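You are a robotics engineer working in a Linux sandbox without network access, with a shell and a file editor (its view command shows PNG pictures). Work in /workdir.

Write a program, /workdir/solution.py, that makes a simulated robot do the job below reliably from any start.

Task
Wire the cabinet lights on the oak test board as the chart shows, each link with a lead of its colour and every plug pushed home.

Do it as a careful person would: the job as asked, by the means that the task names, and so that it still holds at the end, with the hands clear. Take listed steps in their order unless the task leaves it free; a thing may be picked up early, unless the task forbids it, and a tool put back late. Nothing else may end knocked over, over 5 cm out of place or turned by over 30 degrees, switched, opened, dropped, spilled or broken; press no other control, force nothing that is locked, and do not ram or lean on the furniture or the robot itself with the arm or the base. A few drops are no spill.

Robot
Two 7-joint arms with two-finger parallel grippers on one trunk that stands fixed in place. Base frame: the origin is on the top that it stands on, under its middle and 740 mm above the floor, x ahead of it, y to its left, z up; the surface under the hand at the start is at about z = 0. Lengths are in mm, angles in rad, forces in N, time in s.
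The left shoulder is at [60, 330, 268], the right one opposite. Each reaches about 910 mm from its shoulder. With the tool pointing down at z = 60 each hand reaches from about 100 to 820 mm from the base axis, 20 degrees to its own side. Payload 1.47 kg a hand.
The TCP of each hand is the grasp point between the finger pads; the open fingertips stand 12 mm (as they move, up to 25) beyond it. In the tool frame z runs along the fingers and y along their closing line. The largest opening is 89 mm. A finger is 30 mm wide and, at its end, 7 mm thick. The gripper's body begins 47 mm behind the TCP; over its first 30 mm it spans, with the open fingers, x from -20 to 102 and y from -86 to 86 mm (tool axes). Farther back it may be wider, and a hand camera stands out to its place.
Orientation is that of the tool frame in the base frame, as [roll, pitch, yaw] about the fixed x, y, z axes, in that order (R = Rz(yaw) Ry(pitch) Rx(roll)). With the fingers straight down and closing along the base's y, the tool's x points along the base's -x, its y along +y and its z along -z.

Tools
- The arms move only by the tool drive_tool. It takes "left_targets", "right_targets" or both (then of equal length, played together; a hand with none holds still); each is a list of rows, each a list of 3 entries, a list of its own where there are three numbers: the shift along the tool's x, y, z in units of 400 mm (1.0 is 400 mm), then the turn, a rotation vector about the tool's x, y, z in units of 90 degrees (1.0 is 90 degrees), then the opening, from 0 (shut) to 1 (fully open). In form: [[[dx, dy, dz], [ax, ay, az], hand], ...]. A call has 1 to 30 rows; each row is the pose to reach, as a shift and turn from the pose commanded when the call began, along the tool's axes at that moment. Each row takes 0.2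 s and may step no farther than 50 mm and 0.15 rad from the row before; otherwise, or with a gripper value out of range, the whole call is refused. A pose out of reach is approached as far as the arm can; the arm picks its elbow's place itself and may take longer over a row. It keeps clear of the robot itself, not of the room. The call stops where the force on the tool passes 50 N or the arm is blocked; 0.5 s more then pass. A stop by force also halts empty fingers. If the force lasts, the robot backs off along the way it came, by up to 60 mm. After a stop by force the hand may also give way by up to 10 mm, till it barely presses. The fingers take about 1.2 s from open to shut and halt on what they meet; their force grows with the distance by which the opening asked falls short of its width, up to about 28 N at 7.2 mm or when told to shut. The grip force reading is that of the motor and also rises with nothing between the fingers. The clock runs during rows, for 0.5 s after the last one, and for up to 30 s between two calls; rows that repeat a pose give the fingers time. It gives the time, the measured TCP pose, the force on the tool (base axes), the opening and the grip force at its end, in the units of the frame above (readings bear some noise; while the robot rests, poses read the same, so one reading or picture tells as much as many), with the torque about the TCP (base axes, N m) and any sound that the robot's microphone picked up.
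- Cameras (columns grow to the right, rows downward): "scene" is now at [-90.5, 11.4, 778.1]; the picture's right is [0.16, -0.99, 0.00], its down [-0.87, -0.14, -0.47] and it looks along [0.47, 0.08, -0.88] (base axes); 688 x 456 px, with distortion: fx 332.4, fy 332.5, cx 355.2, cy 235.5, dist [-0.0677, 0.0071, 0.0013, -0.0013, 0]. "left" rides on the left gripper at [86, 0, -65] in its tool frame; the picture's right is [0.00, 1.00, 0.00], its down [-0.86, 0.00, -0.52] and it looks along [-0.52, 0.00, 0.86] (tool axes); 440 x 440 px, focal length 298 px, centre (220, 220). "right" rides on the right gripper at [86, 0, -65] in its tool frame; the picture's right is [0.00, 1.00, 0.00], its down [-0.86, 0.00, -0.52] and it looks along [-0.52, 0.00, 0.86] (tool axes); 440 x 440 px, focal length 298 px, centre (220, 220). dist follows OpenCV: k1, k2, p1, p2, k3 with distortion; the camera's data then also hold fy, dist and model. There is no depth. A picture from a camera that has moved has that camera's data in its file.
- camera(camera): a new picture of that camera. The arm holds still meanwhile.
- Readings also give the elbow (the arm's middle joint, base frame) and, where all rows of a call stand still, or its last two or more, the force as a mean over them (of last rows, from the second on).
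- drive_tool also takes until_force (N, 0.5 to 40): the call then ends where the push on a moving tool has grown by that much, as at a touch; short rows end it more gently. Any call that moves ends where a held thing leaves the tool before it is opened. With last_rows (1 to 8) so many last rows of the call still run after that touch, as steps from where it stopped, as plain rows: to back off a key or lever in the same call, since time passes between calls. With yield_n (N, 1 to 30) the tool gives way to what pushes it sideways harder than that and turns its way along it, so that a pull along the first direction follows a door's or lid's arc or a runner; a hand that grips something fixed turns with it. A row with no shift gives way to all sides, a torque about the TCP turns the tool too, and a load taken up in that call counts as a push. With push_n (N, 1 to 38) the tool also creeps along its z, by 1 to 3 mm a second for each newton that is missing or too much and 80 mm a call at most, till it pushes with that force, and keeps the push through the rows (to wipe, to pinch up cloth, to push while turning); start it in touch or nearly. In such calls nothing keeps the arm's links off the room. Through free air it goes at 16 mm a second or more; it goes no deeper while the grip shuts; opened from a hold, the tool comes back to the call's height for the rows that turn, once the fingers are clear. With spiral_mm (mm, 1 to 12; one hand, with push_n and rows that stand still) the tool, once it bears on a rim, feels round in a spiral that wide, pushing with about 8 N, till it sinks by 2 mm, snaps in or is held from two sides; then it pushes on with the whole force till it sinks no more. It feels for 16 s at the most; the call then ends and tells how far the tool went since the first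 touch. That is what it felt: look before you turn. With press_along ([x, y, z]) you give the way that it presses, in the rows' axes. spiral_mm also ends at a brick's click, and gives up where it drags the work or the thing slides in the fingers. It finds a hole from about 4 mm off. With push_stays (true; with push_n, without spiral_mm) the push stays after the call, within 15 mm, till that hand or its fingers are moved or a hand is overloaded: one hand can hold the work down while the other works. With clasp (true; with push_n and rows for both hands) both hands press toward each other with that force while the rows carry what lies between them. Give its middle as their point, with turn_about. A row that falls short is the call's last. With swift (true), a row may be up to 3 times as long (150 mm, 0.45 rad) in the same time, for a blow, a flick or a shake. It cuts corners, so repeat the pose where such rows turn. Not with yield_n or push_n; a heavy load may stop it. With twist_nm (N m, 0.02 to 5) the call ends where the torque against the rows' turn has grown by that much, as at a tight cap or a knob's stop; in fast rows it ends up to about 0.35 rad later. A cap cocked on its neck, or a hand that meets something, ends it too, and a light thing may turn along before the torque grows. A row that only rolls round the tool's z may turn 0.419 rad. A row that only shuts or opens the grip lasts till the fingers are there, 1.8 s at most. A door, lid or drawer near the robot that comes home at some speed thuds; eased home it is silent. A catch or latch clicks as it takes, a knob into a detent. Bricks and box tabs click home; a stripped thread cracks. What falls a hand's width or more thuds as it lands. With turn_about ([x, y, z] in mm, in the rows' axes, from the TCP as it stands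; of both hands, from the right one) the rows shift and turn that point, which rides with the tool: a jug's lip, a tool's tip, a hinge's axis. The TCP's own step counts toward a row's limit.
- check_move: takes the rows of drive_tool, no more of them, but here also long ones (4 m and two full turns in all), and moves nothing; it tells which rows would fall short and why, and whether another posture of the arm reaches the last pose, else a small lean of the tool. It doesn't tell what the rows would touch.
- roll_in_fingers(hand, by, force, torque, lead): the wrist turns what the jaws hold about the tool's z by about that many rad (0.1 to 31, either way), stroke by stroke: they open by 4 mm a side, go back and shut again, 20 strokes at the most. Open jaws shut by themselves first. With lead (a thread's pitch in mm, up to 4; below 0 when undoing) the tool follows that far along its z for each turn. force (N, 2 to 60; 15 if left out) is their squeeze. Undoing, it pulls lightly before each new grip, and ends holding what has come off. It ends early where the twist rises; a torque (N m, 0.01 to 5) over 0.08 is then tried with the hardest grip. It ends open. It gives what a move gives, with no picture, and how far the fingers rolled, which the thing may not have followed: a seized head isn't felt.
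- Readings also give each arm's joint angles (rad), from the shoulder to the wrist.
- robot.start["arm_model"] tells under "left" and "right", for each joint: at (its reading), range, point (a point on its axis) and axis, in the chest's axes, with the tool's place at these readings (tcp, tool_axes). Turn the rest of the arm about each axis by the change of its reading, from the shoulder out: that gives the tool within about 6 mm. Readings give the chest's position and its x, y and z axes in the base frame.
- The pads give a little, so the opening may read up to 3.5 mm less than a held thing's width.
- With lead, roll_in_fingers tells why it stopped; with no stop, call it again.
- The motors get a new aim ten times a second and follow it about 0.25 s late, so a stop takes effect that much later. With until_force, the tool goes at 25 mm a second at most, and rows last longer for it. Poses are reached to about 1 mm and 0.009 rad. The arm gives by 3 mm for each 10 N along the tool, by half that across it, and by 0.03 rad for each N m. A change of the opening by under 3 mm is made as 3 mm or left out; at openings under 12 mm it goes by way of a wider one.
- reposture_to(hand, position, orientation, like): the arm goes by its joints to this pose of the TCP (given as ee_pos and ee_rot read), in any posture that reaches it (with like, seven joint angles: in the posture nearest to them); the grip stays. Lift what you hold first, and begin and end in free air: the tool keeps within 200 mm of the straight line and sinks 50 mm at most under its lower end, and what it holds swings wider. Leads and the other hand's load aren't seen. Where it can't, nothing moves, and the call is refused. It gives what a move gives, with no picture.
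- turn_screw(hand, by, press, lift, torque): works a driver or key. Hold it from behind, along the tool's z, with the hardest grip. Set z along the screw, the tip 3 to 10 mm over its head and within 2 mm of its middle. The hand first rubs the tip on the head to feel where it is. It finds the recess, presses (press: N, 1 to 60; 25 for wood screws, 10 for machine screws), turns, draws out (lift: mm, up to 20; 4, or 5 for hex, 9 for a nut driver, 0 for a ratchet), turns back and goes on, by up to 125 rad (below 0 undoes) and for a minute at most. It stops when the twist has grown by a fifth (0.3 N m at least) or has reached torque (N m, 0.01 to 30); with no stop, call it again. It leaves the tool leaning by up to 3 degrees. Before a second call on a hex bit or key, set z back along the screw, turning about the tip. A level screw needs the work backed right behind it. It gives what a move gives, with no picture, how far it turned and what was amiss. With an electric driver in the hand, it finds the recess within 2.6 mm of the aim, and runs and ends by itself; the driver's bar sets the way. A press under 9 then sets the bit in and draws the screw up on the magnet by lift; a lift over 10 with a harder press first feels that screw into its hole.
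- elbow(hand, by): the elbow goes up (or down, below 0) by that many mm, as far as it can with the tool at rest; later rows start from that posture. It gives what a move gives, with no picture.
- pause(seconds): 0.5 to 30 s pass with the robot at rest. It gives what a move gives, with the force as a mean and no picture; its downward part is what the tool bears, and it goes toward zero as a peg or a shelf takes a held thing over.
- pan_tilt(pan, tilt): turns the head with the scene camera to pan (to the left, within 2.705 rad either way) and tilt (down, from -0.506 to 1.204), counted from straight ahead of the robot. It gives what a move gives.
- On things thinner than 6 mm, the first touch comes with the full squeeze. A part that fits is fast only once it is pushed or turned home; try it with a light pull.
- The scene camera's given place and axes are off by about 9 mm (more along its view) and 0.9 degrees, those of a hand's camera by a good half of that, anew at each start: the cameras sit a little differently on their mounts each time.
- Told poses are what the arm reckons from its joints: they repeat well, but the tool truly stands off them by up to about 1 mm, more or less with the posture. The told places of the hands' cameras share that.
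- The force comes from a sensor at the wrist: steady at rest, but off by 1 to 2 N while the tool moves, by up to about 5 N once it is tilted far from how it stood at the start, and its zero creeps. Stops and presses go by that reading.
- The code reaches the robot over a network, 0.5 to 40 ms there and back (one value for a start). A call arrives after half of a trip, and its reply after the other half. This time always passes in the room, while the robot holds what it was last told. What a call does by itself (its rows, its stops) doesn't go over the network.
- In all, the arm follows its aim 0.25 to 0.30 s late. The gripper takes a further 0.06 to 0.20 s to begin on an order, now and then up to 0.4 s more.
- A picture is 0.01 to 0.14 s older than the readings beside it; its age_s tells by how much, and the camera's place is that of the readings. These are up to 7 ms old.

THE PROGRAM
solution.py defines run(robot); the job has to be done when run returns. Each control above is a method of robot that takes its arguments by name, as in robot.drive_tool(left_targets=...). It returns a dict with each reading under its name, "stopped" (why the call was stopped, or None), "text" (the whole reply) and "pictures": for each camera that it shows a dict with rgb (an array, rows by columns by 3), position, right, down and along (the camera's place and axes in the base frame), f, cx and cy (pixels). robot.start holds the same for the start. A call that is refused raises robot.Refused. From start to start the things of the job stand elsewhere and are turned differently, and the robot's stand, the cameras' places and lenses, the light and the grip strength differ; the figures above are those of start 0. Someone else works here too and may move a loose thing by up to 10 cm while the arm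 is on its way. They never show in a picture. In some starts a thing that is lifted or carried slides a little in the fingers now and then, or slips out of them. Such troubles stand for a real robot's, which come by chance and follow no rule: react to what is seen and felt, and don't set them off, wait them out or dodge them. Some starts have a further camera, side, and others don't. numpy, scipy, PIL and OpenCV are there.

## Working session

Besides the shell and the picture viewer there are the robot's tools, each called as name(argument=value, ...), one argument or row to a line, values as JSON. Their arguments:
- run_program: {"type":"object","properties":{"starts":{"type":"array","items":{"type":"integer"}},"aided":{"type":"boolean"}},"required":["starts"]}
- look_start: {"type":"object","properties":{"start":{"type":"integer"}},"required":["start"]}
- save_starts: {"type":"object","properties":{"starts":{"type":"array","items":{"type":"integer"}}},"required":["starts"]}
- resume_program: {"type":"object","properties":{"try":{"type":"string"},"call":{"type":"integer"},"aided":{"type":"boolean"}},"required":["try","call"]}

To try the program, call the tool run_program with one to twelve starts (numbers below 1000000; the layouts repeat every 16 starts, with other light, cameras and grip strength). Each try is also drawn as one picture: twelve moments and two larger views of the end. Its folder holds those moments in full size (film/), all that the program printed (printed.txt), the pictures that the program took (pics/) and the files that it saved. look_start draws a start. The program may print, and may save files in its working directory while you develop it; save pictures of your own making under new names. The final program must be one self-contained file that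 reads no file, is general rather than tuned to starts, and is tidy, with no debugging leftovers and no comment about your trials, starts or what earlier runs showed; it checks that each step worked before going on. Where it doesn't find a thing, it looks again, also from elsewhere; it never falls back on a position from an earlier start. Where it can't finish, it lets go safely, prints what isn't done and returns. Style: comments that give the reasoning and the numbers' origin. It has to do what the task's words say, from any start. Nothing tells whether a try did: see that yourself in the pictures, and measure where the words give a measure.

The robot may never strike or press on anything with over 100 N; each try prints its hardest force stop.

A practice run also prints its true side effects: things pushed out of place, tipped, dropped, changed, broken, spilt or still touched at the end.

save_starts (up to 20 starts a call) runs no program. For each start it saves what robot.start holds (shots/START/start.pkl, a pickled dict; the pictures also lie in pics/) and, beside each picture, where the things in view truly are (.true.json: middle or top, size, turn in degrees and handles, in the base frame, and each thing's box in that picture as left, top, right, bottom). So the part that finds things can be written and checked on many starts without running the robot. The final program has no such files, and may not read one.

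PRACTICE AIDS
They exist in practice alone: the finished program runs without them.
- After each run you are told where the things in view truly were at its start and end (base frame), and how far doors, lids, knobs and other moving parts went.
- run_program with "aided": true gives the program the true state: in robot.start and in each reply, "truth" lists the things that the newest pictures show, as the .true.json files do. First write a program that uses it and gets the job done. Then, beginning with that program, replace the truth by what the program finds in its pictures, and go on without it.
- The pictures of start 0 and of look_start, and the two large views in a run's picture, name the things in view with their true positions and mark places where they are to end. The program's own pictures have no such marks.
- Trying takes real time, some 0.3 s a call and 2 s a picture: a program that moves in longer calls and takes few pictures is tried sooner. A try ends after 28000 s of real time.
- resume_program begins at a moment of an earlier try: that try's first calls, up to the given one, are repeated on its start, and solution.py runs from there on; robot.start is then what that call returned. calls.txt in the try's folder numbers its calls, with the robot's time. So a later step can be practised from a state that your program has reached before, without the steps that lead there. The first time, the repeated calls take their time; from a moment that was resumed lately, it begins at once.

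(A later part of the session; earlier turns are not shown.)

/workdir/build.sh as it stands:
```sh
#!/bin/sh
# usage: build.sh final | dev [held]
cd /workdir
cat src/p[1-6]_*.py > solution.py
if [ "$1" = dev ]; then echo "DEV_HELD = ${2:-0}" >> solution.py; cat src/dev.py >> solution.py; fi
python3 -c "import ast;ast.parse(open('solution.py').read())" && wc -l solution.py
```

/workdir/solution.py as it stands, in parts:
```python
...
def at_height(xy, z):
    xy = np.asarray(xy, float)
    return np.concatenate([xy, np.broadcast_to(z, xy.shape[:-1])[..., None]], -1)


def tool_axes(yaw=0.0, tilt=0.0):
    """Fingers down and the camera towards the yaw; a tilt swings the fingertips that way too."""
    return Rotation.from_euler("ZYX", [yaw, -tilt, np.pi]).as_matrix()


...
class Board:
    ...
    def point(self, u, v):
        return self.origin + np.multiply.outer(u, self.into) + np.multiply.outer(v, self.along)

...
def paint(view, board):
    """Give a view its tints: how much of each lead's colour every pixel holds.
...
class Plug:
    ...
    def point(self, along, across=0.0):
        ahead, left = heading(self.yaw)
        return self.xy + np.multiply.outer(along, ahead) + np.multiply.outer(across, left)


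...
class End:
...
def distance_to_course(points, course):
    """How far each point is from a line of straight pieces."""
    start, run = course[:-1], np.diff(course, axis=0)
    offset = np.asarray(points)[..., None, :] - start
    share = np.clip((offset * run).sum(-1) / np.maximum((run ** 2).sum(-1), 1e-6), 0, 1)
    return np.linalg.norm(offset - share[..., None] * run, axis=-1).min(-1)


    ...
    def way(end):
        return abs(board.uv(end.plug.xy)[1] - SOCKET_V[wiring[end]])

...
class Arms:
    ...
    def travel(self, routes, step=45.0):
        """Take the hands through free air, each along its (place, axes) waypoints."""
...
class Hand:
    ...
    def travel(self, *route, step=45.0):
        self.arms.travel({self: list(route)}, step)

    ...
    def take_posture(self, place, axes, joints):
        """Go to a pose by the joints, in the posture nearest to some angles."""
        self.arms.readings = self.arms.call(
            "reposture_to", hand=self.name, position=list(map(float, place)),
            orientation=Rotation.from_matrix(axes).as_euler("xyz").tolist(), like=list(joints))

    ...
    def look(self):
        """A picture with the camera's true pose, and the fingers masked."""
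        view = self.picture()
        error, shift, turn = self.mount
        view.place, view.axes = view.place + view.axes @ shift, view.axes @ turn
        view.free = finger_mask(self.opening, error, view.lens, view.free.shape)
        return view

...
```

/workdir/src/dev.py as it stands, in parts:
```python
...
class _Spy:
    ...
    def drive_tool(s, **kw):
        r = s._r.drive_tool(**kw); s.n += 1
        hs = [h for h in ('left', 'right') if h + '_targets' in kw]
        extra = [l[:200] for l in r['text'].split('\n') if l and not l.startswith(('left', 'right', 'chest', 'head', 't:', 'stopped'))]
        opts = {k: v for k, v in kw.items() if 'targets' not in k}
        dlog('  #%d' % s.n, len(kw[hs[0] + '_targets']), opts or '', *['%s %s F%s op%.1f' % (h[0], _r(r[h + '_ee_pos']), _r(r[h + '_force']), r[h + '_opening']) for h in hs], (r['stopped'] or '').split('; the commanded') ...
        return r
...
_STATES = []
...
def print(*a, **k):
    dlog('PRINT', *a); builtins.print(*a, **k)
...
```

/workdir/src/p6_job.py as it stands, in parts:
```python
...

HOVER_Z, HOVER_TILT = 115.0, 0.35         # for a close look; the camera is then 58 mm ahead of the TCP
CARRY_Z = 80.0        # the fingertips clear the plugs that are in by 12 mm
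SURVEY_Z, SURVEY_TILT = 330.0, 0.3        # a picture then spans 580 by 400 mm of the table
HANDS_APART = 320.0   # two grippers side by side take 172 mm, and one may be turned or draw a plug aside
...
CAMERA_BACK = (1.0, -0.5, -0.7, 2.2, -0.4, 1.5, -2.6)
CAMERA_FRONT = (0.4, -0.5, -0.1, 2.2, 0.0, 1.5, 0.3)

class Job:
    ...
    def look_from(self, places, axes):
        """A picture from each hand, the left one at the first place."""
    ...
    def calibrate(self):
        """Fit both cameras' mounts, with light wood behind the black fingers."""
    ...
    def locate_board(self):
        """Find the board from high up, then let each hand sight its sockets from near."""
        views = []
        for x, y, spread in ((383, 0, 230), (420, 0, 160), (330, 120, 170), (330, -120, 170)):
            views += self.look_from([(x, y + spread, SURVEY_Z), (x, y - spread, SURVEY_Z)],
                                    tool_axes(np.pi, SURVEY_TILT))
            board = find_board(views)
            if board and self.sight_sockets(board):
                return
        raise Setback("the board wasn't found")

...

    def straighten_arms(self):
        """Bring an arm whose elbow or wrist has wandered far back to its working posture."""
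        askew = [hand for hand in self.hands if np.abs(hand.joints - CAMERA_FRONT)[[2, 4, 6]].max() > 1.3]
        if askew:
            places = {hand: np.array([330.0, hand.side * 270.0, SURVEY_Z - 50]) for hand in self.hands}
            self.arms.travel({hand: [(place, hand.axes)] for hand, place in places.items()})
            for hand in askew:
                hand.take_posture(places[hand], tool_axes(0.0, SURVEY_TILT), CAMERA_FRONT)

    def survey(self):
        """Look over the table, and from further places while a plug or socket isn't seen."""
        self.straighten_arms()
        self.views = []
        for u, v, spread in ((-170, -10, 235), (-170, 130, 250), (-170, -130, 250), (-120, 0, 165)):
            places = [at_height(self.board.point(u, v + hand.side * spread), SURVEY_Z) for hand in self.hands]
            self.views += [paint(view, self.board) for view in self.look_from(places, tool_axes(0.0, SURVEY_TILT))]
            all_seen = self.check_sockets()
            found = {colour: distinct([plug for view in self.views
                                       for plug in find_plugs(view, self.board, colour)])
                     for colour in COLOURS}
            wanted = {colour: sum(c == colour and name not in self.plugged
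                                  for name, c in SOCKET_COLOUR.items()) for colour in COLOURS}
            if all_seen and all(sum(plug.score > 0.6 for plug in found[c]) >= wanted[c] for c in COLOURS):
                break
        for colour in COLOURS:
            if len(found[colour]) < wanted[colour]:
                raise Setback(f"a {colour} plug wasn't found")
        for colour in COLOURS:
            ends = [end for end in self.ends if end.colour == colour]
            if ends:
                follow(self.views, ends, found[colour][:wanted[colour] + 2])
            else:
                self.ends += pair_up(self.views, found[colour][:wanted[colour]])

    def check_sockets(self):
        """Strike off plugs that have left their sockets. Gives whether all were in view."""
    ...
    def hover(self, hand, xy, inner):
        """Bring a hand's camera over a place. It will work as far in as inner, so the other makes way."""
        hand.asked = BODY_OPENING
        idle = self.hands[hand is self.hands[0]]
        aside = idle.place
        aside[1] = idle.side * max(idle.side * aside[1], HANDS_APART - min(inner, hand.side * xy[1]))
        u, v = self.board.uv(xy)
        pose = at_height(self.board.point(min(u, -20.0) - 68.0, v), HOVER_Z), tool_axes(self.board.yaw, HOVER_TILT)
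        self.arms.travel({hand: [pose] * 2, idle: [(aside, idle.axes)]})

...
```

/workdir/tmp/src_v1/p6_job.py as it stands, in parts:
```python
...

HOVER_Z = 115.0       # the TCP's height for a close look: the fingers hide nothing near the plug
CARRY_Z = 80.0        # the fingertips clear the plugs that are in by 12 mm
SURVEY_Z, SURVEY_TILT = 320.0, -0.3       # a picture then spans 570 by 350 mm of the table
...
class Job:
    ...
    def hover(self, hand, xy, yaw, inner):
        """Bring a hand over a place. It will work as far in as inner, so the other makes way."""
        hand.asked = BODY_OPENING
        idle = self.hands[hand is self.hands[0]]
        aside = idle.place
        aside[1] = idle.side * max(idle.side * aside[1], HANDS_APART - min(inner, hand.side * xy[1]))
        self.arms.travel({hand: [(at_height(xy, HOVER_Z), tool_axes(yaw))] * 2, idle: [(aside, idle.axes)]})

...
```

View /workdir/tmp/b.png

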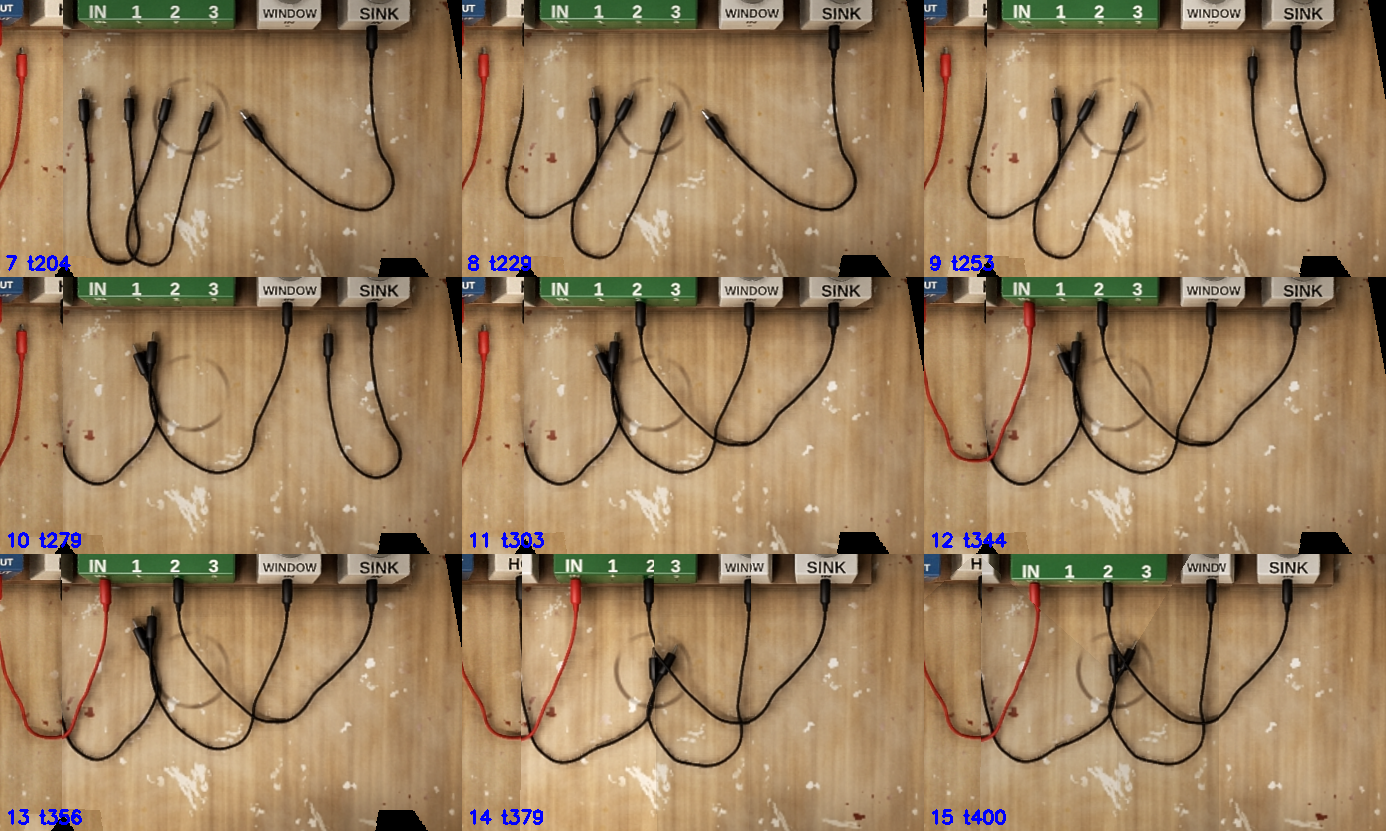

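View /workdir/tmp/a.png

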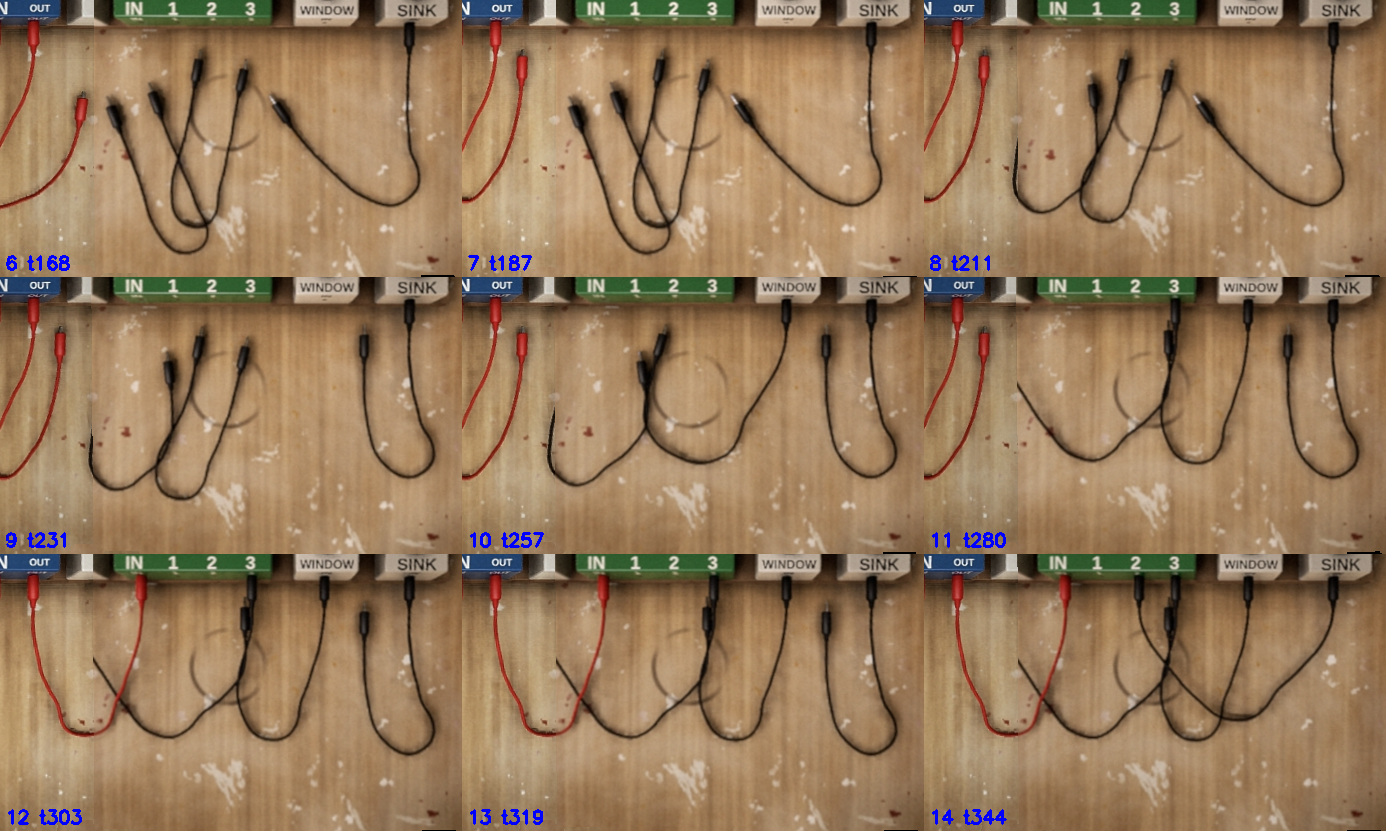

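```bash
cd /workdir && python3 tmp/rv.py 012_start15 '[0,2,4,5,7,8,9,10,11,12,14,15,17,19,21]' '(290,-320)' nodraw
```

```text
(no output)
```

View /workdir/tmp/a.png

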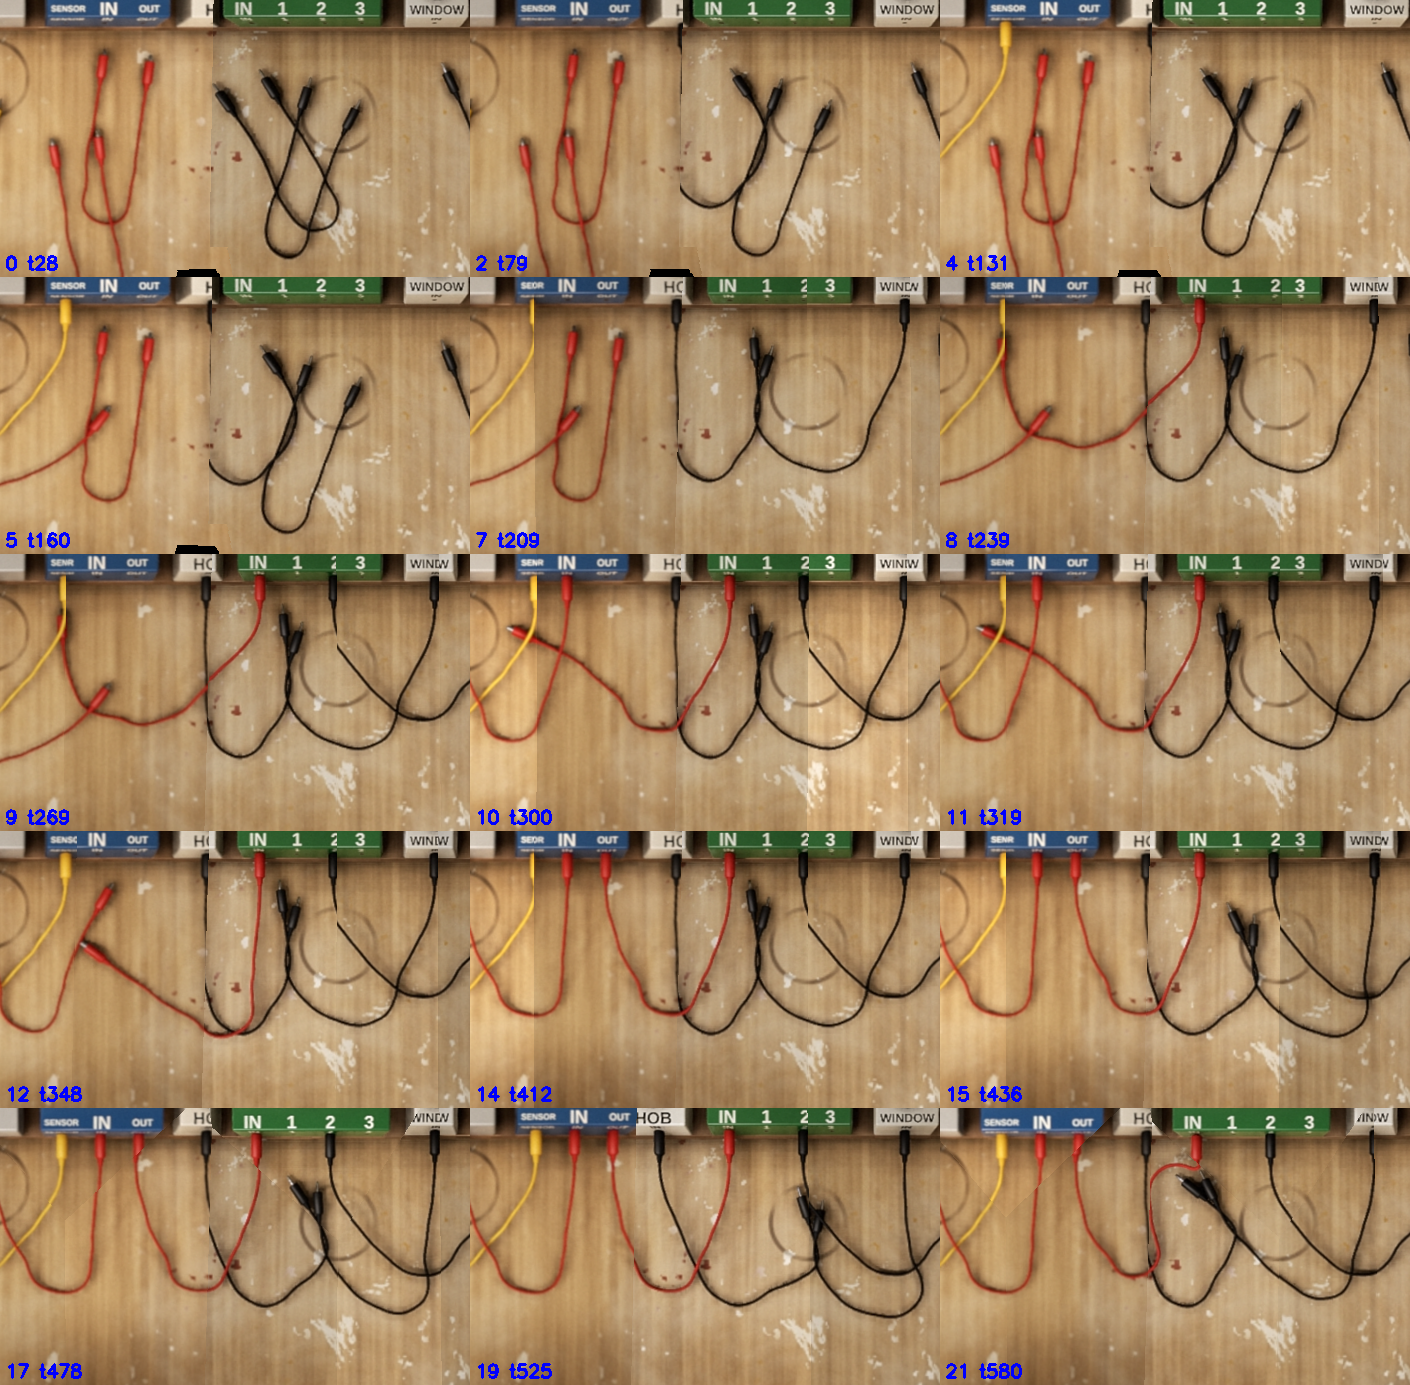

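```bash
cd /workdir && python3 - <<'E'
def sub(f,a,b,cnt=1):
    s=open(f).read(); assert a in s,(f,a[:60]); open(f,'w').write(s.replace(a,b,cnt))
f='src/p6_job.py'
sub(f,'''HOVER_Z, HOVER_TILT = 115.0, 0.35         # for a close look; the camera is then 58 mm ahead of the TCP
''','''HOVER_Z = 115.0       # the TCP's height for a close look: the fingers hide nothing near the plug
''')
sub(f,'SURVEY_Z, SURVEY_TILT = 330.0, 0.3        # a picture then spans 580 by 400 mm of the table','SURVEY_Z, SURVEY_TILT = 340.0, 0.2        # a picture then spans 560 by 400 mm of the table')
sub(f,'CAMERA_FRONT = (0.4, -0.5, -0.1, 2.2, 0.0, 1.5, 0.3)','CAMERA_FRONT = (0.3, -0.8, 0.0, 2.4, 0.0, 1.4, 0.3)')
sub(f,'''            views += self.look_from([(x, y + spread, SURVEY_Z), (x, y - spread, SURVEY_Z)],
                                    tool_axes(np.pi, SURVEY_TILT))''','''            views += self.look_from([(x, y + spread, 320.0), (x, y - spread, 320.0)], tool_axes(np.pi, 0.3))''')
s=open(f).read()
a=s.index('    def straighten_arms'); b=s.index('            all_seen = self.check_sockets()')
s=s[:a]+'''    def straighten(self, hand, place, axes):
        """Take an arm to a pose by its joints, if its elbow or wrist has wandered off.

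        Straight moves would swing such an elbow far out, and a wall may be there.
        """
        if (np.abs(hand.joints - CAMERA_FRONT)[[2, 4, 6]] > (0.55, 0.8, 1.5)).any():
            if hand.place[2] < 170.0:         # on this way the tool may sink by 50 mm
                hand.travel((at_height(hand.place[:2], 170.0), hand.axes))
            hand.take_posture(place, axes, CAMERA_FRONT)

    def survey(self):
        """Look over the table, and from further places while a plug or socket isn't seen."""
        self.views, axes = [], tool_axes(0.0, SURVEY_TILT)
        for u, v, spread in ((-156, -10, 225), (-156, 130, 250), (-156, -100, 250), (-120, 0, 165)):
            places = [at_height(self.board.point(u, v + hand.side * spread), SURVEY_Z) for hand in self.hands]
            for hand, place in sorted(zip(self.hands, places), key=lambda p: p[0].side * p[0].place[1]):
                self.straighten(hand, place, axes)
            self.views += [paint(view, self.board) for view in self.look_from(places, axes)]
'''+s[b:]
open(f,'w').write(s)
sub(f,'''        """Bring a hand's camera over a place. It will work as far in as inner, so the other makes way."""''','''        """Bring a hand over a place. It will work as far in as inner, so the other makes way."""''')
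sub(f,'''        pose = at_height(self.board.point(min(u, -20.0) - 68.0, v), HOVER_Z), tool_axes(self.board.yaw, HOVER_TILT)
''','''        # 80 mm from the modules, the camera looks down their fronts.
        pose = at_height(self.board.point(min(u - 15.0, -80.0), v), HOVER_Z), tool_axes(self.board.yaw)
''')
sub('src/dev.py',"r[h + '_opening']) for h in hs]","r[h + '_opening']) for h in hs], 'el', [int(r[h + '_elbow'][1]) for h in hs]")
E
cat > src/e6.py <<'E'

def _work(self):
    self.calibrate(); self.locate_board(); self.survey()
    leads = [e for e in self.ends if self.ends.index(e) < self.ends.index(e.other)]
    groups = []
    for a, b in itertools.combinations(leads, 2):
        d = distance_to_course(a.cord, b.cord)
        if d.min() < 6:
            p = a.cord[d < 6]; c = (p.min(0) + p.max(0)) / 2
            hand = self.hands[int(c[1] < 0)]
            idle = self.hands[hand is self.hands[0]]
            aside = idle.place; aside[1] = idle.side * max(idle.side * aside[1], HANDS_APART + 90 - hand.side * c[1])
            first = len(_V)
            for dx, dy, tilt in ((30, -90, 0), (30, 90, 0), (-50, 0, 0), (90, 0, -0.2)):
                hand.asked = 89.0
                try: self.arms.travel({hand: [(np.array([c[0] + dx, c[1] + dy, 170.]), tool_axes(0, tilt))] * 2, idle: [(aside, idle.axes)]})
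                except Setback as s: print(s)
                hand.look()
            groups.append((self.ends.index(a), self.ends.index(b), list(range(first, len(_V)))))
            self.look_from([at_height(self.board.point(-156, -10 + h.side * 225), SURVEY_Z) for h in self.hands], tool_axes(0, SURVEY_TILT))
    _STATES[0]['groups'] = groups
Job.work = _work
E
./build.sh dev && cat src/e6.py >> solution.py
```

```text
1387 solution.py
```

run_program(
  starts=[0,1,2,3,4,5,7,10,12,13,15,8],
  aided=true,
)

```text
start 0: the program ran to its end; ended at 47 s after 51 calls; force stops 0; side effects: none; picture: runs/014_start0/film.png
truly, at the start (base frame, mm): yellow lead middle [256.0, 277.0, 4.0]; yellow plug middle [353.0, 353.0, 7.0], turned -65.0 degrees; yellow plug middle [377.0, 299.0, 7.0], turned -70.0 degrees; red lead middle [321.0, 256.0, 3.0]; red plug middle [443.0, 240.0, 7.0], turned -109.0 degrees; red plug middle [418.0, 185.0, 7.0], turned -109.0 degrees; red lead middle [279.0, 109.0, 3.0]; red plug middle [401.0, 125.0, 7.0], turned -96.0 degrees; red plug middle [392.0, 65.0, 7.0], turned -94.0 degrees; black lead middle [314.0, 37.0, 4.0]; black plug middle [430.0, -5.0, 7.0], turned -123.0 degrees; black plug middle [396.0, -55.0, 7.0], turned -126.0 degrees; black lead middle [333.0, -206.0, 3.0]; black plug middle [432.0, -133.0, 7.0], turned -68.0 degrees; black plug middle [455.0, -189.0, 7.0], turned -68.0 degrees; black lead middle [262.0, -313.0, 3.0]
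truly, at the end (base frame, mm): yellow lead middle [256.0, 277.0, 4.0]; yellow plug middle [353.0, 353.0, 7.0], turned -65.0 degrees; yellow plug middle [377.0, 299.0, 7.0], turned -70.0 degrees; red lead middle [321.0, 256.0, 3.0]; red plug middle [443.0, 240.0, 7.0], turned -109.0 degrees; red plug middle [418.0, 185.0, 7.0], turned -109.0 degrees; red lead middle [279.0, 109.0, 3.0]; red plug middle [401.0, 125.0, 7.0], turned -96.0 degrees; red plug middle [392.0, 65.0, 7.0], turned -94.0 degrees; black lead middle [314.0, 37.0, 4.0]; black plug middle [430.0, -5.0, 7.0], turned -123.0 degrees; black plug middle [396.0, -55.0, 7.0], turned -126.0 degrees; black lead middle [333.0, -206.0, 3.0]; black plug middle [432.0, -133.0, 7.0], turned -68.0 degrees; black plug middle [455.0, -189.0, 7.0], turned -68.0 degrees; black lead middle [262.0, -313.0, 3.0]
plugged 0 surveys 1 t 47 real 98

start 1: the program ran to its end; ended at 38 s after 40 calls; force stops 0; side effects: none; picture: runs/014_start1/film.png
truly, at the start (base frame, mm): yellow lead middle [284.0, 321.0, 3.0]; yellow plug middle [400.0, 279.0, 7.0], turned -124.0 degrees; yellow plug middle [367.0, 229.0, 7.0], turned -124.0 degrees; red lead middle [233.0, 53.0, 3.0]; red plug middle [338.0, 113.0, 7.0], turned -74.0 degrees; red plug middle [355.0, 55.0, 7.0], turned -74.0 degrees; red lead middle [298.0, -58.0, 3.0]; red plug middle [404.0, 2.0, 7.0], turned -75.0 degrees; red plug middle [420.0, -56.0, 7.0], turned -75.0 degrees; black lead middle [272.0, -145.0, 4.0]; black plug middle [391.0, -110.0, 7.0], turned -88.0 degrees; black plug middle [391.0, -168.0, 7.0], turned -89.0 degrees; black lead middle [268.0, -207.0, 4.0]; black plug middle [391.0, -215.0, 6.0], turned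 -104.0 degrees; black plug middle [375.0, -268.0, 7.0], turned -110.0 degrees; black lead middle [259.0, -388.0, 3.0]
truly, at the end (base frame, mm): yellow lead middle [284.0, 321.0, 3.0]; yellow plug middle [400.0, 279.0, 7.0], turned -124.0 degrees; yellow plug middle [367.0, 229.0, 7.0], turned -124.0 degrees; red lead middle [233.0, 53.0, 3.0]; red plug middle [338.0, 113.0, 7.0], turned -74.0 degrees; red plug middle [355.0, 55.0, 7.0], turned -74.0 degrees; red lead middle [298.0, -58.0, 3.0]; red plug middle [404.0, 2.0, 7.0], turned -75.0 degrees; red plug middle [420.0, -56.0, 7.0], turned -75.0 degrees; black lead middle [272.0, -145.0, 4.0]; black plug middle [391.0, -110.0, 7.0], turned -88.0 degrees; black plug middle [391.0, -168.0, 7.0], turned -89.0 degrees; black lead middle [268.0, -207.0, 4.0]; black plug middle [391.0, -215.0, 6.0], turned -104.0 degrees; black plug middle [375.0, -268.0, 7.0], turned -110.0 degrees; black lead middle [259.0, -388.0, 3.0]
plugged 0 surveys 1 t 38 real 81

start 2: the program ran to its end; ended at 45 s after 51 calls; force stops 0; side effects: none; picture: runs/014_start2/film.png
truly, at the start (base frame, mm): yellow lead middle [339.0, 175.0, 3.0]; yellow plug middle [440.0, 247.0, 7.0], turned -68.0 degrees; yellow plug middle [462.0, 191.0, 7.0], turned -68.0 degrees; red lead middle [273.0, 91.0, 4.0]; red plug middle [396.0, 115.0, 7.0], turned -91.0 degrees; red plug middle [386.0, 59.0, 7.0], turned -91.0 degrees; red lead middle [286.0, 18.0, 4.0]; red plug middle [406.0, 2.0, 7.0], turned -109.0 degrees; red plug middle [384.0, -54.0, 6.0], turned -113.0 degrees; black lead middle [331.0, -158.0, 3.0]; black plug middle [446.0, -112.0, 7.0], turned -82.0 degrees; black plug middle [453.0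, -171.0, 7.0], turned -81.0 degrees; black lead middle [250.0, -231.0, 3.0]; black plug middle [370.0, -242.0, 7.0], turned -107.0 degrees; black plug middle [359.0, -292.0, 7.0], turned -107.0 degrees; black lead middle [276.0, -334.0, 3.0]
truly, at the end (base frame, mm): yellow lead middle [339.0, 175.0, 3.0]; yellow plug middle [440.0, 247.0, 7.0], turned -68.0 degrees; yellow plug middle [462.0, 191.0, 7.0], turned -68.0 degrees; red lead middle [273.0, 91.0, 4.0]; red plug middle [396.0, 115.0, 7.0], turned -91.0 degrees; red plug middle [386.0, 59.0, 7.0], turned -91.0 degrees; red lead middle [286.0, 18.0, 4.0]; red plug middle [406.0, 2.0, 7.0], turned -109.0 degrees; red plug middle [384.0, -54.0, 6.0], turned -113.0 degrees; black lead middle [331.0, -158.0, 3.0]; black plug middle [446.0, -112.0, 7.0], turned -82.0 degrees; black plug middle [453.0, -171.0, 7.0], turned -81.0 degrees; black lead middle [250.0, -231.0, 3.0]; black plug middle [370.0, -242.0, 7.0], turned -107.0 degrees; black plug middle [359.0, -292.0, 7.0], turned -107.0 degrees; black lead middle [276.0, -334.0, 3.0]
plugged 0 surveys 1 t 45 real 104

start 3: the program ran to its end; ended at 46 s after 41 calls; force stops 0; side effects: none; picture: runs/014_start3/film.png
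truly, at the start (base frame, mm): yellow lead middle [311.0, 221.0, 3.0]; yellow plug middle [435.0, 214.0, 7.0], turned -107.0 degrees; yellow plug middle [417.0, 157.0, 7.0], turned -107.0 degrees; red lead middle [307.0, 107.0, 3.0]; red plug middle [428.0, 102.0, 7.0], turned -107.0 degrees; red plug middle [411.0, 45.0, 7.0], turned -107.0 degrees; red lead middle [272.0, -89.0, 3.0]; red plug middle [390.0, -58.0, 7.0], turned -89.0 degrees; red plug middle [390.0, -118.0, 7.0], turned -89.0 degrees; black lead middle [297.0, -196.0, 4.0]; black plug middle [408.0, -156.0, 7.0], turned -83.0 degrees; black plug middle [422.0, -197.0, 7.0], turned -81.0 degrees; black lead middle [339.0, -231.0, 3.0]; black plug middle [452.0, -283.0, 7.0], turned -128.0 degrees; black plug middle [412.0, -329.0, 7.0], turned -127.0 degrees; black lead middle [298.0, -493.0, 3.0]
truly, at the end (base frame, mm): yellow lead middle [311.0, 221.0, 3.0]; yellow plug middle [435.0, 214.0, 7.0], turned -107.0 degrees; yellow plug middle [417.0, 157.0, 7.0], turned -107.0 degrees; red lead middle [307.0, 107.0, 3.0]; red plug middle [428.0, 102.0, 7.0], turned -107.0 degrees; red plug middle [411.0, 45.0, 7.0], turned -107.0 degrees; red lead middle [272.0, -89.0, 3.0]; red plug middle [390.0, -58.0, 7.0], turned -89.0 degrees; red plug middle [390.0, -118.0, 7.0], turned -89.0 degrees; black lead middle [297.0, -196.0, 4.0]; black plug middle [408.0, -156.0, 7.0], turned -83.0 degrees; black plug middle [422.0, -197.0, 7.0], turned -81.0 degrees; black lead middle [339.0, -231.0, 3.0]; black plug middle [452.0, -283.0, 7.0], turned -128.0 degrees; black plug middle [412.0, -329.0, 7.0], turned -127.0 degrees; black lead middle [298.0, -493.0, 3.0]
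plugged 0 surveys 1 t 46 real 94

start 4: the program ran to its end; ended at 37 s after 40 calls; force stops 0; side effects: none; picture: runs/014_start4/film.png
truly, at the start (base frame, mm): yellow lead middle [233.0, 336.0, 3.0]; yellow plug middle [342.0, 394.0, 7.0], turned -76.0 degrees; yellow plug middle [356.0, 336.0, 7.0], turned -76.0 degrees; red lead middle [220.0, 189.0, 3.0]; red plug middle [326.0, 253.0, 7.0], turned -74.0 degrees; red plug middle [338.0, 193.0, 7.0], turned -77.0 degrees; red lead middle [264.0, 156.0, 4.0]; red plug middle [384.0, 131.0, 6.0], turned -119.0 degrees; red plug middle [356.0, 77.0, 6.0], turned -113.0 degrees; black lead middle [208.0, -26.0, 3.0]; black plug middle [323.0, 20.0, 7.0], turned -82.0 degrees; black plug middle [331.0, -39.0, 7.0], turned -82.0 degrees; black lead middle [292.0, -104.0, 3.0]; black plug middle [412.0, -76.0, 7.0], turned -91.0 degrees; black plug middle [411.0, -136.0, 7.0], turned -91.0 degrees; black lead middle [256.0, -310.0, 3.0]
truly, at the end (base frame, mm): yellow lead middle [233.0, 336.0, 3.0]; yellow plug middle [342.0, 394.0, 7.0], turned -76.0 degrees; yellow plug middle [356.0, 336.0, 7.0], turned -76.0 degrees; red lead middle [220.0, 189.0, 3.0]; red plug middle [326.0, 253.0, 7.0], turned -74.0 degrees; red plug middle [338.0, 193.0, 7.0], turned -77.0 degrees; red lead middle [264.0, 156.0, 4.0]; red plug middle [384.0, 131.0, 6.0], turned -119.0 degrees; red plug middle [356.0, 77.0, 6.0], turned -113.0 degrees; black lead middle [208.0, -26.0, 3.0]; black plug middle [323.0, 20.0, 7.0], turned -82.0 degrees; black plug middle [331.0, -39.0, 7.0], turned -82.0 degrees; black lead middle [292.0, -104.0, 3.0]; black plug middle [412.0, -76.0, 7.0], turned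 -91.0 degrees; black plug middle [411.0, -136.0, 7.0], turned -91.0 degrees; black lead middle [256.0, -310.0, 3.0]
plugged 0 surveys 1 t 37 real 79

start 5: the program ran to its end; ended at 51 s after 52 calls; force stops 0; side effects: none; picture: runs/014_start5/film.png
truly, at the start (base frame, mm): yellow lead middle [343.0, 307.0, 3.0]; yellow plug middle [440.0, 384.0, 7.0], turned -64.0 degrees; yellow plug middle [464.0, 329.0, 7.0], turned -66.0 degrees; red lead middle [261.0, 263.0, 4.0]; red plug middle [373.0, 215.0, 7.0], turned -121.0 degrees; red plug middle [341.0, 175.0, 7.0], turned -125.0 degrees; red lead middle [336.0, 74.0, 3.0]; red plug middle [441.0, 135.0, 7.0], turned -74.0 degrees; red plug middle [458.0, 78.0, 7.0], turned -74.0 degrees; black lead middle [266.0, -68.0, 3.0]; black plug middle [374.0, -8.0, 7.0], turned -75.0 degrees; black plug middle [389.0, -66.0, 7.0], turned -75.0 degrees; black lead middle [289.0, -160.0, 4.0]; black plug middle [411.0, -130.0, 7.0], turned -89.0 degrees; black plug middle [407.0, -190.0, 6.0], turned -90.0 degrees; black lead middle [250.0, -233.0, 4.0]
truly, at the end (base frame, mm): yellow lead middle [343.0, 307.0, 3.0]; yellow plug middle [440.0, 384.0, 7.0], turned -64.0 degrees; yellow plug middle [464.0, 329.0, 7.0], turned -66.0 degrees; red lead middle [261.0, 263.0, 4.0]; red plug middle [373.0, 215.0, 7.0], turned -121.0 degrees; red plug middle [341.0, 175.0, 7.0], turned -125.0 degrees; red lead middle [336.0, 74.0, 3.0]; red plug middle [441.0, 135.0, 7.0], turned -74.0 degrees; red plug middle [458.0, 78.0, 7.0], turned -74.0 degrees; black lead middle [266.0, -68.0, 3.0]; black plug middle [374.0, -8.0, 7.0], turned -75.0 degrees; black plug middle [389.0, -66.0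, 7.0], turned -75.0 degrees; black lead middle [289.0, -160.0, 4.0]; black plug middle [411.0, -130.0, 7.0], turned -89.0 degrees; black plug middle [407.0, -190.0, 6.0], turned -90.0 degrees; black lead middle [250.0, -233.0, 4.0]
plugged 0 surveys 1 t 51 real 102

start 7: the program ran to its end; ended at 39 s after 40 calls; force stops 0; side effects: none; picture: runs/014_start7/film.png
truly, at the start (base frame, mm): yellow lead middle [288.0, 390.0, 3.0]; yellow plug middle [393.0, 454.0, 7.0], turned -73.0 degrees; yellow plug middle [411.0, 396.0, 7.0], turned -73.0 degrees; red lead middle [311.0, 262.0, 3.0]; red plug middle [433.0, 265.0, 7.0], turned -103.0 degrees; red plug middle [419.0, 206.0, 7.0], turned -103.0 degrees; red lead middle [271.0, 141.0, 3.0]; red plug middle [391.0, 158.0, 7.0], turned -96.0 degrees; red plug middle [385.0, 99.0, 7.0], turned -96.0 degrees; black lead middle [275.0, -20.0, 4.0]; black plug middle [378.0, 49.0, 7.0], turned -70.0 degrees; black plug middle [396.0, -5.0, 7.0], turned -70.0 degrees; black lead middle [315.0, -64.0, 4.0]; black plug middle [438.0, -59.0, 6.0], turned -100.0 degrees; black plug middle [425.0, -117.0, 6.0], turned -102.0 degrees; black lead middle [280.0, -235.0, 3.0]
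truly, at the end (base frame, mm): yellow lead middle [288.0, 390.0, 3.0]; yellow plug middle [393.0, 454.0, 7.0], turned -73.0 degrees; yellow plug middle [411.0, 396.0, 7.0], turned -73.0 degrees; red lead middle [311.0, 262.0, 3.0]; red plug middle [433.0, 265.0, 7.0], turned -103.0 degrees; red plug middle [419.0, 206.0, 7.0], turned -103.0 degrees; red lead middle [271.0, 141.0, 3.0]; red plug middle [391.0, 158.0, 7.0], turned -96.0 degrees; red plug middle [385.0, 99.0, 7.0], turned -96.0 degrees; black lead middle [275.0, -20.0, 4.0]; black plug middle [378.0, 49.0, 7.0], turned -70.0 degrees; black plug middle [396.0, -5.0, 7.0], turned -70.0 degrees; black lead middle [315.0, -64.0, 4.0]; black plug middle [438.0, -59.0, 6.0], turned -100.0 degrees; black plug middle [425.0, -117.0, 6.0], turned -102.0 degrees; black lead middle [280.0, -235.0, 3.0]
plugged 0 surveys 1 t 39 real 82

start 10: the program ran to its end; ended at 36 s after 40 calls; force stops 0; side effects: none; picture: runs/014_start10/film.png
truly, at the start (base frame, mm): yellow lead middle [332.0, 289.0, 3.0]; yellow plug middle [445.0, 240.0, 7.0], turned -128.0 degrees; yellow plug middle [409.0, 192.0, 7.0], turned -128.0 degrees; red lead middle [315.0, 81.0, 3.0]; red plug middle [427.0, 128.0, 7.0], turned -82.0 degrees; red plug middle [436.0, 69.0, 7.0], turned -82.0 degrees; red lead middle [345.0, -81.0, 3.0]; red plug middle [439.0, -4.0, 7.0], turned -65.0 degrees; red plug middle [465.0, -58.0, 7.0], turned -65.0 degrees; black lead middle [309.0, -181.0, 3.0]; black plug middle [417.0, -121.0, 7.0], turned -75.0 degrees; black plug middle [432.0, -179.0, 7.0], turned -75.0 degrees; black lead middle [334.0, -311.0, 4.0]; black plug middle [428.0, -232.0, 6.0], turned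 -64.0 degrees; black plug middle [455.0, -285.0, 6.0], turned -61.0 degrees; black lead middle [311.0, -332.0, 6.0]
truly, at the end (base frame, mm): yellow lead middle [332.0, 289.0, 3.0]; yellow plug middle [445.0, 240.0, 7.0], turned -128.0 degrees; yellow plug middle [409.0, 192.0, 7.0], turned -128.0 degrees; red lead middle [315.0, 81.0, 3.0]; red plug middle [427.0, 128.0, 7.0], turned -82.0 degrees; red plug middle [436.0, 69.0, 7.0], turned -82.0 degrees; red lead middle [345.0, -81.0, 3.0]; red plug middle [439.0, -4.0, 7.0], turned -65.0 degrees; red plug middle [465.0, -58.0, 7.0], turned -65.0 degrees; black lead middle [309.0, -181.0, 3.0]; black plug middle [417.0, -121.0, 7.0], turned -75.0 degrees; black plug middle [432.0, -179.0, 7.0], turned -75.0 degrees; black lead middle [334.0, -311.0, 4.0]; black plug middle [428.0, -232.0, 6.0], turned -64.0 degrees; black plug middle [455.0, -285.0, 6.0], turned -61.0 degrees; black lead middle [311.0, -332.0, 6.0]
plugged 0 surveys 1 t 36 real 81

start 12: the program ran to its end; ended at 62 s after 73 calls; force stops 0; side effects: none; picture: runs/014_start12/film.png
truly, at the start (base frame, mm): yellow lead middle [211.0, 229.0, 3.0]; yellow plug middle [331.0, 256.0, 7.0], turned -91.0 degrees; yellow plug middle [329.0, 196.0, 7.0], turned -91.0 degrees; red lead middle [283.0, 101.0, 4.0]; red plug middle [390.0, 157.0, 6.0], turned -77.0 degrees; red plug middle [405.0, 99.0, 6.0], turned -76.0 degrees; red lead middle [228.0, 63.0, 3.0]; red plug middle [345.0, 34.0, 7.0], turned -118.0 degrees; red plug middle [319.0, -19.0, 7.0], turned -118.0 degrees; black lead middle [267.0, -105.0, 3.0]; black plug middle [393.0, -106.0, 7.0], turned -100.0 degrees; black plug middle [377.0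, -138.0, 7.0], turned -92.0 degrees; black lead middle [282.0, -186.0, 4.0]; black plug middle [400.0, -223.0, 6.0], turned -121.0 degrees; black plug middle [368.0, -274.0, 6.0], turned -122.0 degrees; black lead middle [308.0, -452.0, 3.0]
truly, at the end (base frame, mm): yellow lead middle [211.0, 229.0, 3.0]; yellow plug middle [331.0, 256.0, 7.0], turned -91.0 degrees; yellow plug middle [329.0, 196.0, 7.0], turned -91.0 degrees; red lead middle [283.0, 101.0, 4.0]; red plug middle [390.0, 157.0, 6.0], turned -77.0 degrees; red plug middle [405.0, 99.0, 6.0], turned -76.0 degrees; red lead middle [228.0, 63.0, 3.0]; red plug middle [345.0, 34.0, 7.0], turned -118.0 degrees; red plug middle [319.0, -19.0, 7.0], turned -118.0 degrees; black lead middle [267.0, -105.0, 3.0]; black plug middle [393.0, -106.0, 7.0], turned -100.0 degrees; black plug middle [377.0, -138.0, 7.0], turned -92.0 degrees; black lead middle [282.0, -186.0, 4.0]; black plug middle [400.0, -223.0, 6.0], turned -121.0 degrees; black plug middle [368.0, -274.0, 6.0], turned -122.0 degrees; black lead middle [308.0, -452.0, 3.0]
plugged 0 surveys 1 t 62 real 145

start 13: the program ran to its end; ended at 36 s after 40 calls; force stops 0; side effects: none; picture: runs/014_start13/film.png
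truly, at the start (base frame, mm): yellow lead middle [323.0, 404.0, 3.0]; yellow plug middle [432.0, 462.0, 7.0], turned -76.0 degrees; yellow plug middle [446.0, 404.0, 7.0], turned -76.0 degrees; red lead middle [276.0, 212.0, 4.0]; red plug middle [376.0, 274.0, 7.0], turned -74.0 degrees; red plug middle [398.0, 226.0, 7.0], turned -73.0 degrees; red lead middle [339.0, 193.0, 3.0]; red plug middle [458.0, 180.0, 7.0], turned -107.0 degrees; red plug middle [440.0, 125.0, 7.0], turned -111.0 degrees; black lead middle [243.0, 50.0, 3.0]; black plug middle [364.0, 70.0, 7.0], turned -95.0 degrees; black plug middle [359.0, 11.0, 7.0], turned -95.0 degrees; black lead middle [315.0, -118.0, 3.0]; black plug middle [419.0, -51.0, 7.0], turned -71.0 degrees; black plug middle [438.0, -108.0, 7.0], turned -71.0 degrees; black lead middle [283.0, -222.0, 3.0]
truly, at the end (base frame, mm): yellow lead middle [323.0, 404.0, 3.0]; yellow plug middle [432.0, 462.0, 7.0], turned -76.0 degrees; yellow plug middle [446.0, 404.0, 7.0], turned -76.0 degrees; red lead middle [276.0, 212.0, 4.0]; red plug middle [376.0, 274.0, 7.0], turned -74.0 degrees; red plug middle [398.0, 226.0, 7.0], turned -73.0 degrees; red lead middle [339.0, 193.0, 3.0]; red plug middle [458.0, 180.0, 7.0], turned -107.0 degrees; red plug middle [440.0, 125.0, 7.0], turned -111.0 degrees; black lead middle [243.0, 50.0, 3.0]; black plug middle [364.0, 70.0, 7.0], turned -95.0 degrees; black plug middle [359.0, 11.0, 7.0], turned -95.0 degrees; black lead middle [315.0, -118.0, 3.0]; black plug middle [419.0, -51.0, 7.0], turned -71.0 degrees; black plug middle [438.0, -108.0, 7.0], turned -71.0 degrees; black lead middle [283.0, -222.0, 3.0]
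plugged 0 surveys 1 t 36 real 89

start 15: the program ran to its end; ended at 48 s after 51 calls; force stops 0; side effects: none; picture: runs/014_start15/film.png
truly, at the start (base frame, mm): yellow lead middle [278.0, 374.0, 3.0]; yellow plug middle [400.0, 356.0, 7.0], turned -112.0 degrees; yellow plug middle [377.0, 300.0, 7.0], turned -112.0 degrees; red lead middle [216.0, 172.0, 4.0]; red plug middle [327.0, 221.0, 7.0], turned -79.0 degrees; red plug middle [338.0, 164.0, 7.0], turned -83.0 degrees; red lead middle [322.0, 146.0, 3.0]; red plug middle [442.0, 160.0, 7.0], turned -98.0 degrees; red plug middle [434.0, 101.0, 7.0], turned -98.0 degrees; black lead middle [305.0, -90.0, 4.0]; black plug middle [399.0, -1.0, 6.0], turned -55.0 degrees; black plug middle [417.0, -60.0, 6.0], turned -59.0 degrees; black lead middle [278.0, -96.0, 5.0]; black plug middle [404.0, -106.0, 7.0], turned -107.0 degrees; black plug middle [377.0, -165.0, 6.0], turned -117.0 degrees; black lead middle [328.0, -370.0, 3.0]
truly, at the end (base frame, mm): yellow lead middle [278.0, 374.0, 3.0]; yellow plug middle [400.0, 356.0, 7.0], turned -112.0 degrees; yellow plug middle [377.0, 300.0, 7.0], turned -112.0 degrees; red lead middle [216.0, 172.0, 4.0]; red plug middle [327.0, 221.0, 7.0], turned -79.0 degrees; red plug middle [338.0, 164.0, 7.0], turned -83.0 degrees; red lead middle [322.0, 146.0, 3.0]; red plug middle [442.0, 160.0, 7.0], turned -98.0 degrees; red plug middle [434.0, 101.0, 7.0], turned -98.0 degrees; black lead middle [305.0, -90.0, 4.0]; black plug middle [399.0, -1.0, 6.0], turned -55.0 degrees; black plug middle [417.0, -60.0, 6.0], turned -59.0 degrees; black lead middle [278.0, -96.0, 5.0]; black plug middle [404.0, -106.0, 7.0],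 turned -107.0 degrees; black plug middle [377.0, -165.0, 6.0], turned -117.0 degrees; black lead middle [328.0, -370.0, 3.0]
plugged 0 surveys 1 t 48 real 96

start 8: the program ran to its end; ended at 50 s after 51 calls; force stops 0; side effects: none; picture: runs/014_start8/film.png
truly, at the start (base frame, mm): yellow lead middle [275.0, 384.0, 3.0]; yellow plug middle [393.0, 348.0, 7.0], turned -121.0 degrees; yellow plug middle [362.0, 297.0, 7.0], turned -121.0 degrees; red lead middle [194.0, 178.0, 3.0]; red plug middle [300.0, 237.0, 7.0], turned -75.0 degrees; red plug middle [315.0, 179.0, 7.0], turned -75.0 degrees; red lead middle [230.0, 51.0, 3.0]; red plug middle [331.0, 101.0, 7.0], turned -78.0 degrees; red plug middle [357.0, 56.0, 7.0], turned -79.0 degrees; black lead middle [282.0, -29.0, 3.0]; black plug middle [405.0, -24.0, 7.0], turned -102.0 degrees; black plug middle [394.0, -82.0, 7.0], turned -102.0 degrees; black lead middle [199.0, -21.0, 4.0]; black plug middle [315.0, -44.0, 6.0], turned -114.0 degrees; black plug middle [302.0, -97.0, 6.0], turned -118.0 degrees; black lead middle [288.0, -274.0, 3.0]
truly, at the end (base frame, mm): yellow lead middle [275.0, 384.0, 3.0]; yellow plug middle [393.0, 348.0, 7.0], turned -121.0 degrees; yellow plug middle [362.0, 297.0, 7.0], turned -121.0 degrees; red lead middle [194.0, 178.0, 3.0]; red plug middle [300.0, 237.0, 7.0], turned -75.0 degrees; red plug middle [315.0, 179.0, 7.0], turned -75.0 degrees; red lead middle [230.0, 51.0, 3.0]; red plug middle [331.0, 101.0, 7.0], turned -78.0 degrees; red plug middle [357.0, 56.0, 7.0], turned -79.0 degrees; black lead middle [282.0, -29.0, 3.0]; black plug middle [405.0, -24.0, 7.0], turned -102.0 degrees; black plug middle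 [394.0, -82.0, 7.0], turned -102.0 degrees; black lead middle [199.0, -21.0, 4.0]; black plug middle [315.0, -44.0, 6.0], turned -114.0 degrees; black plug middle [302.0, -97.0, 6.0], turned -118.0 degrees; black lead middle [288.0, -274.0, 3.0]
plugged 0 surveys 1 t 50 real 100
```

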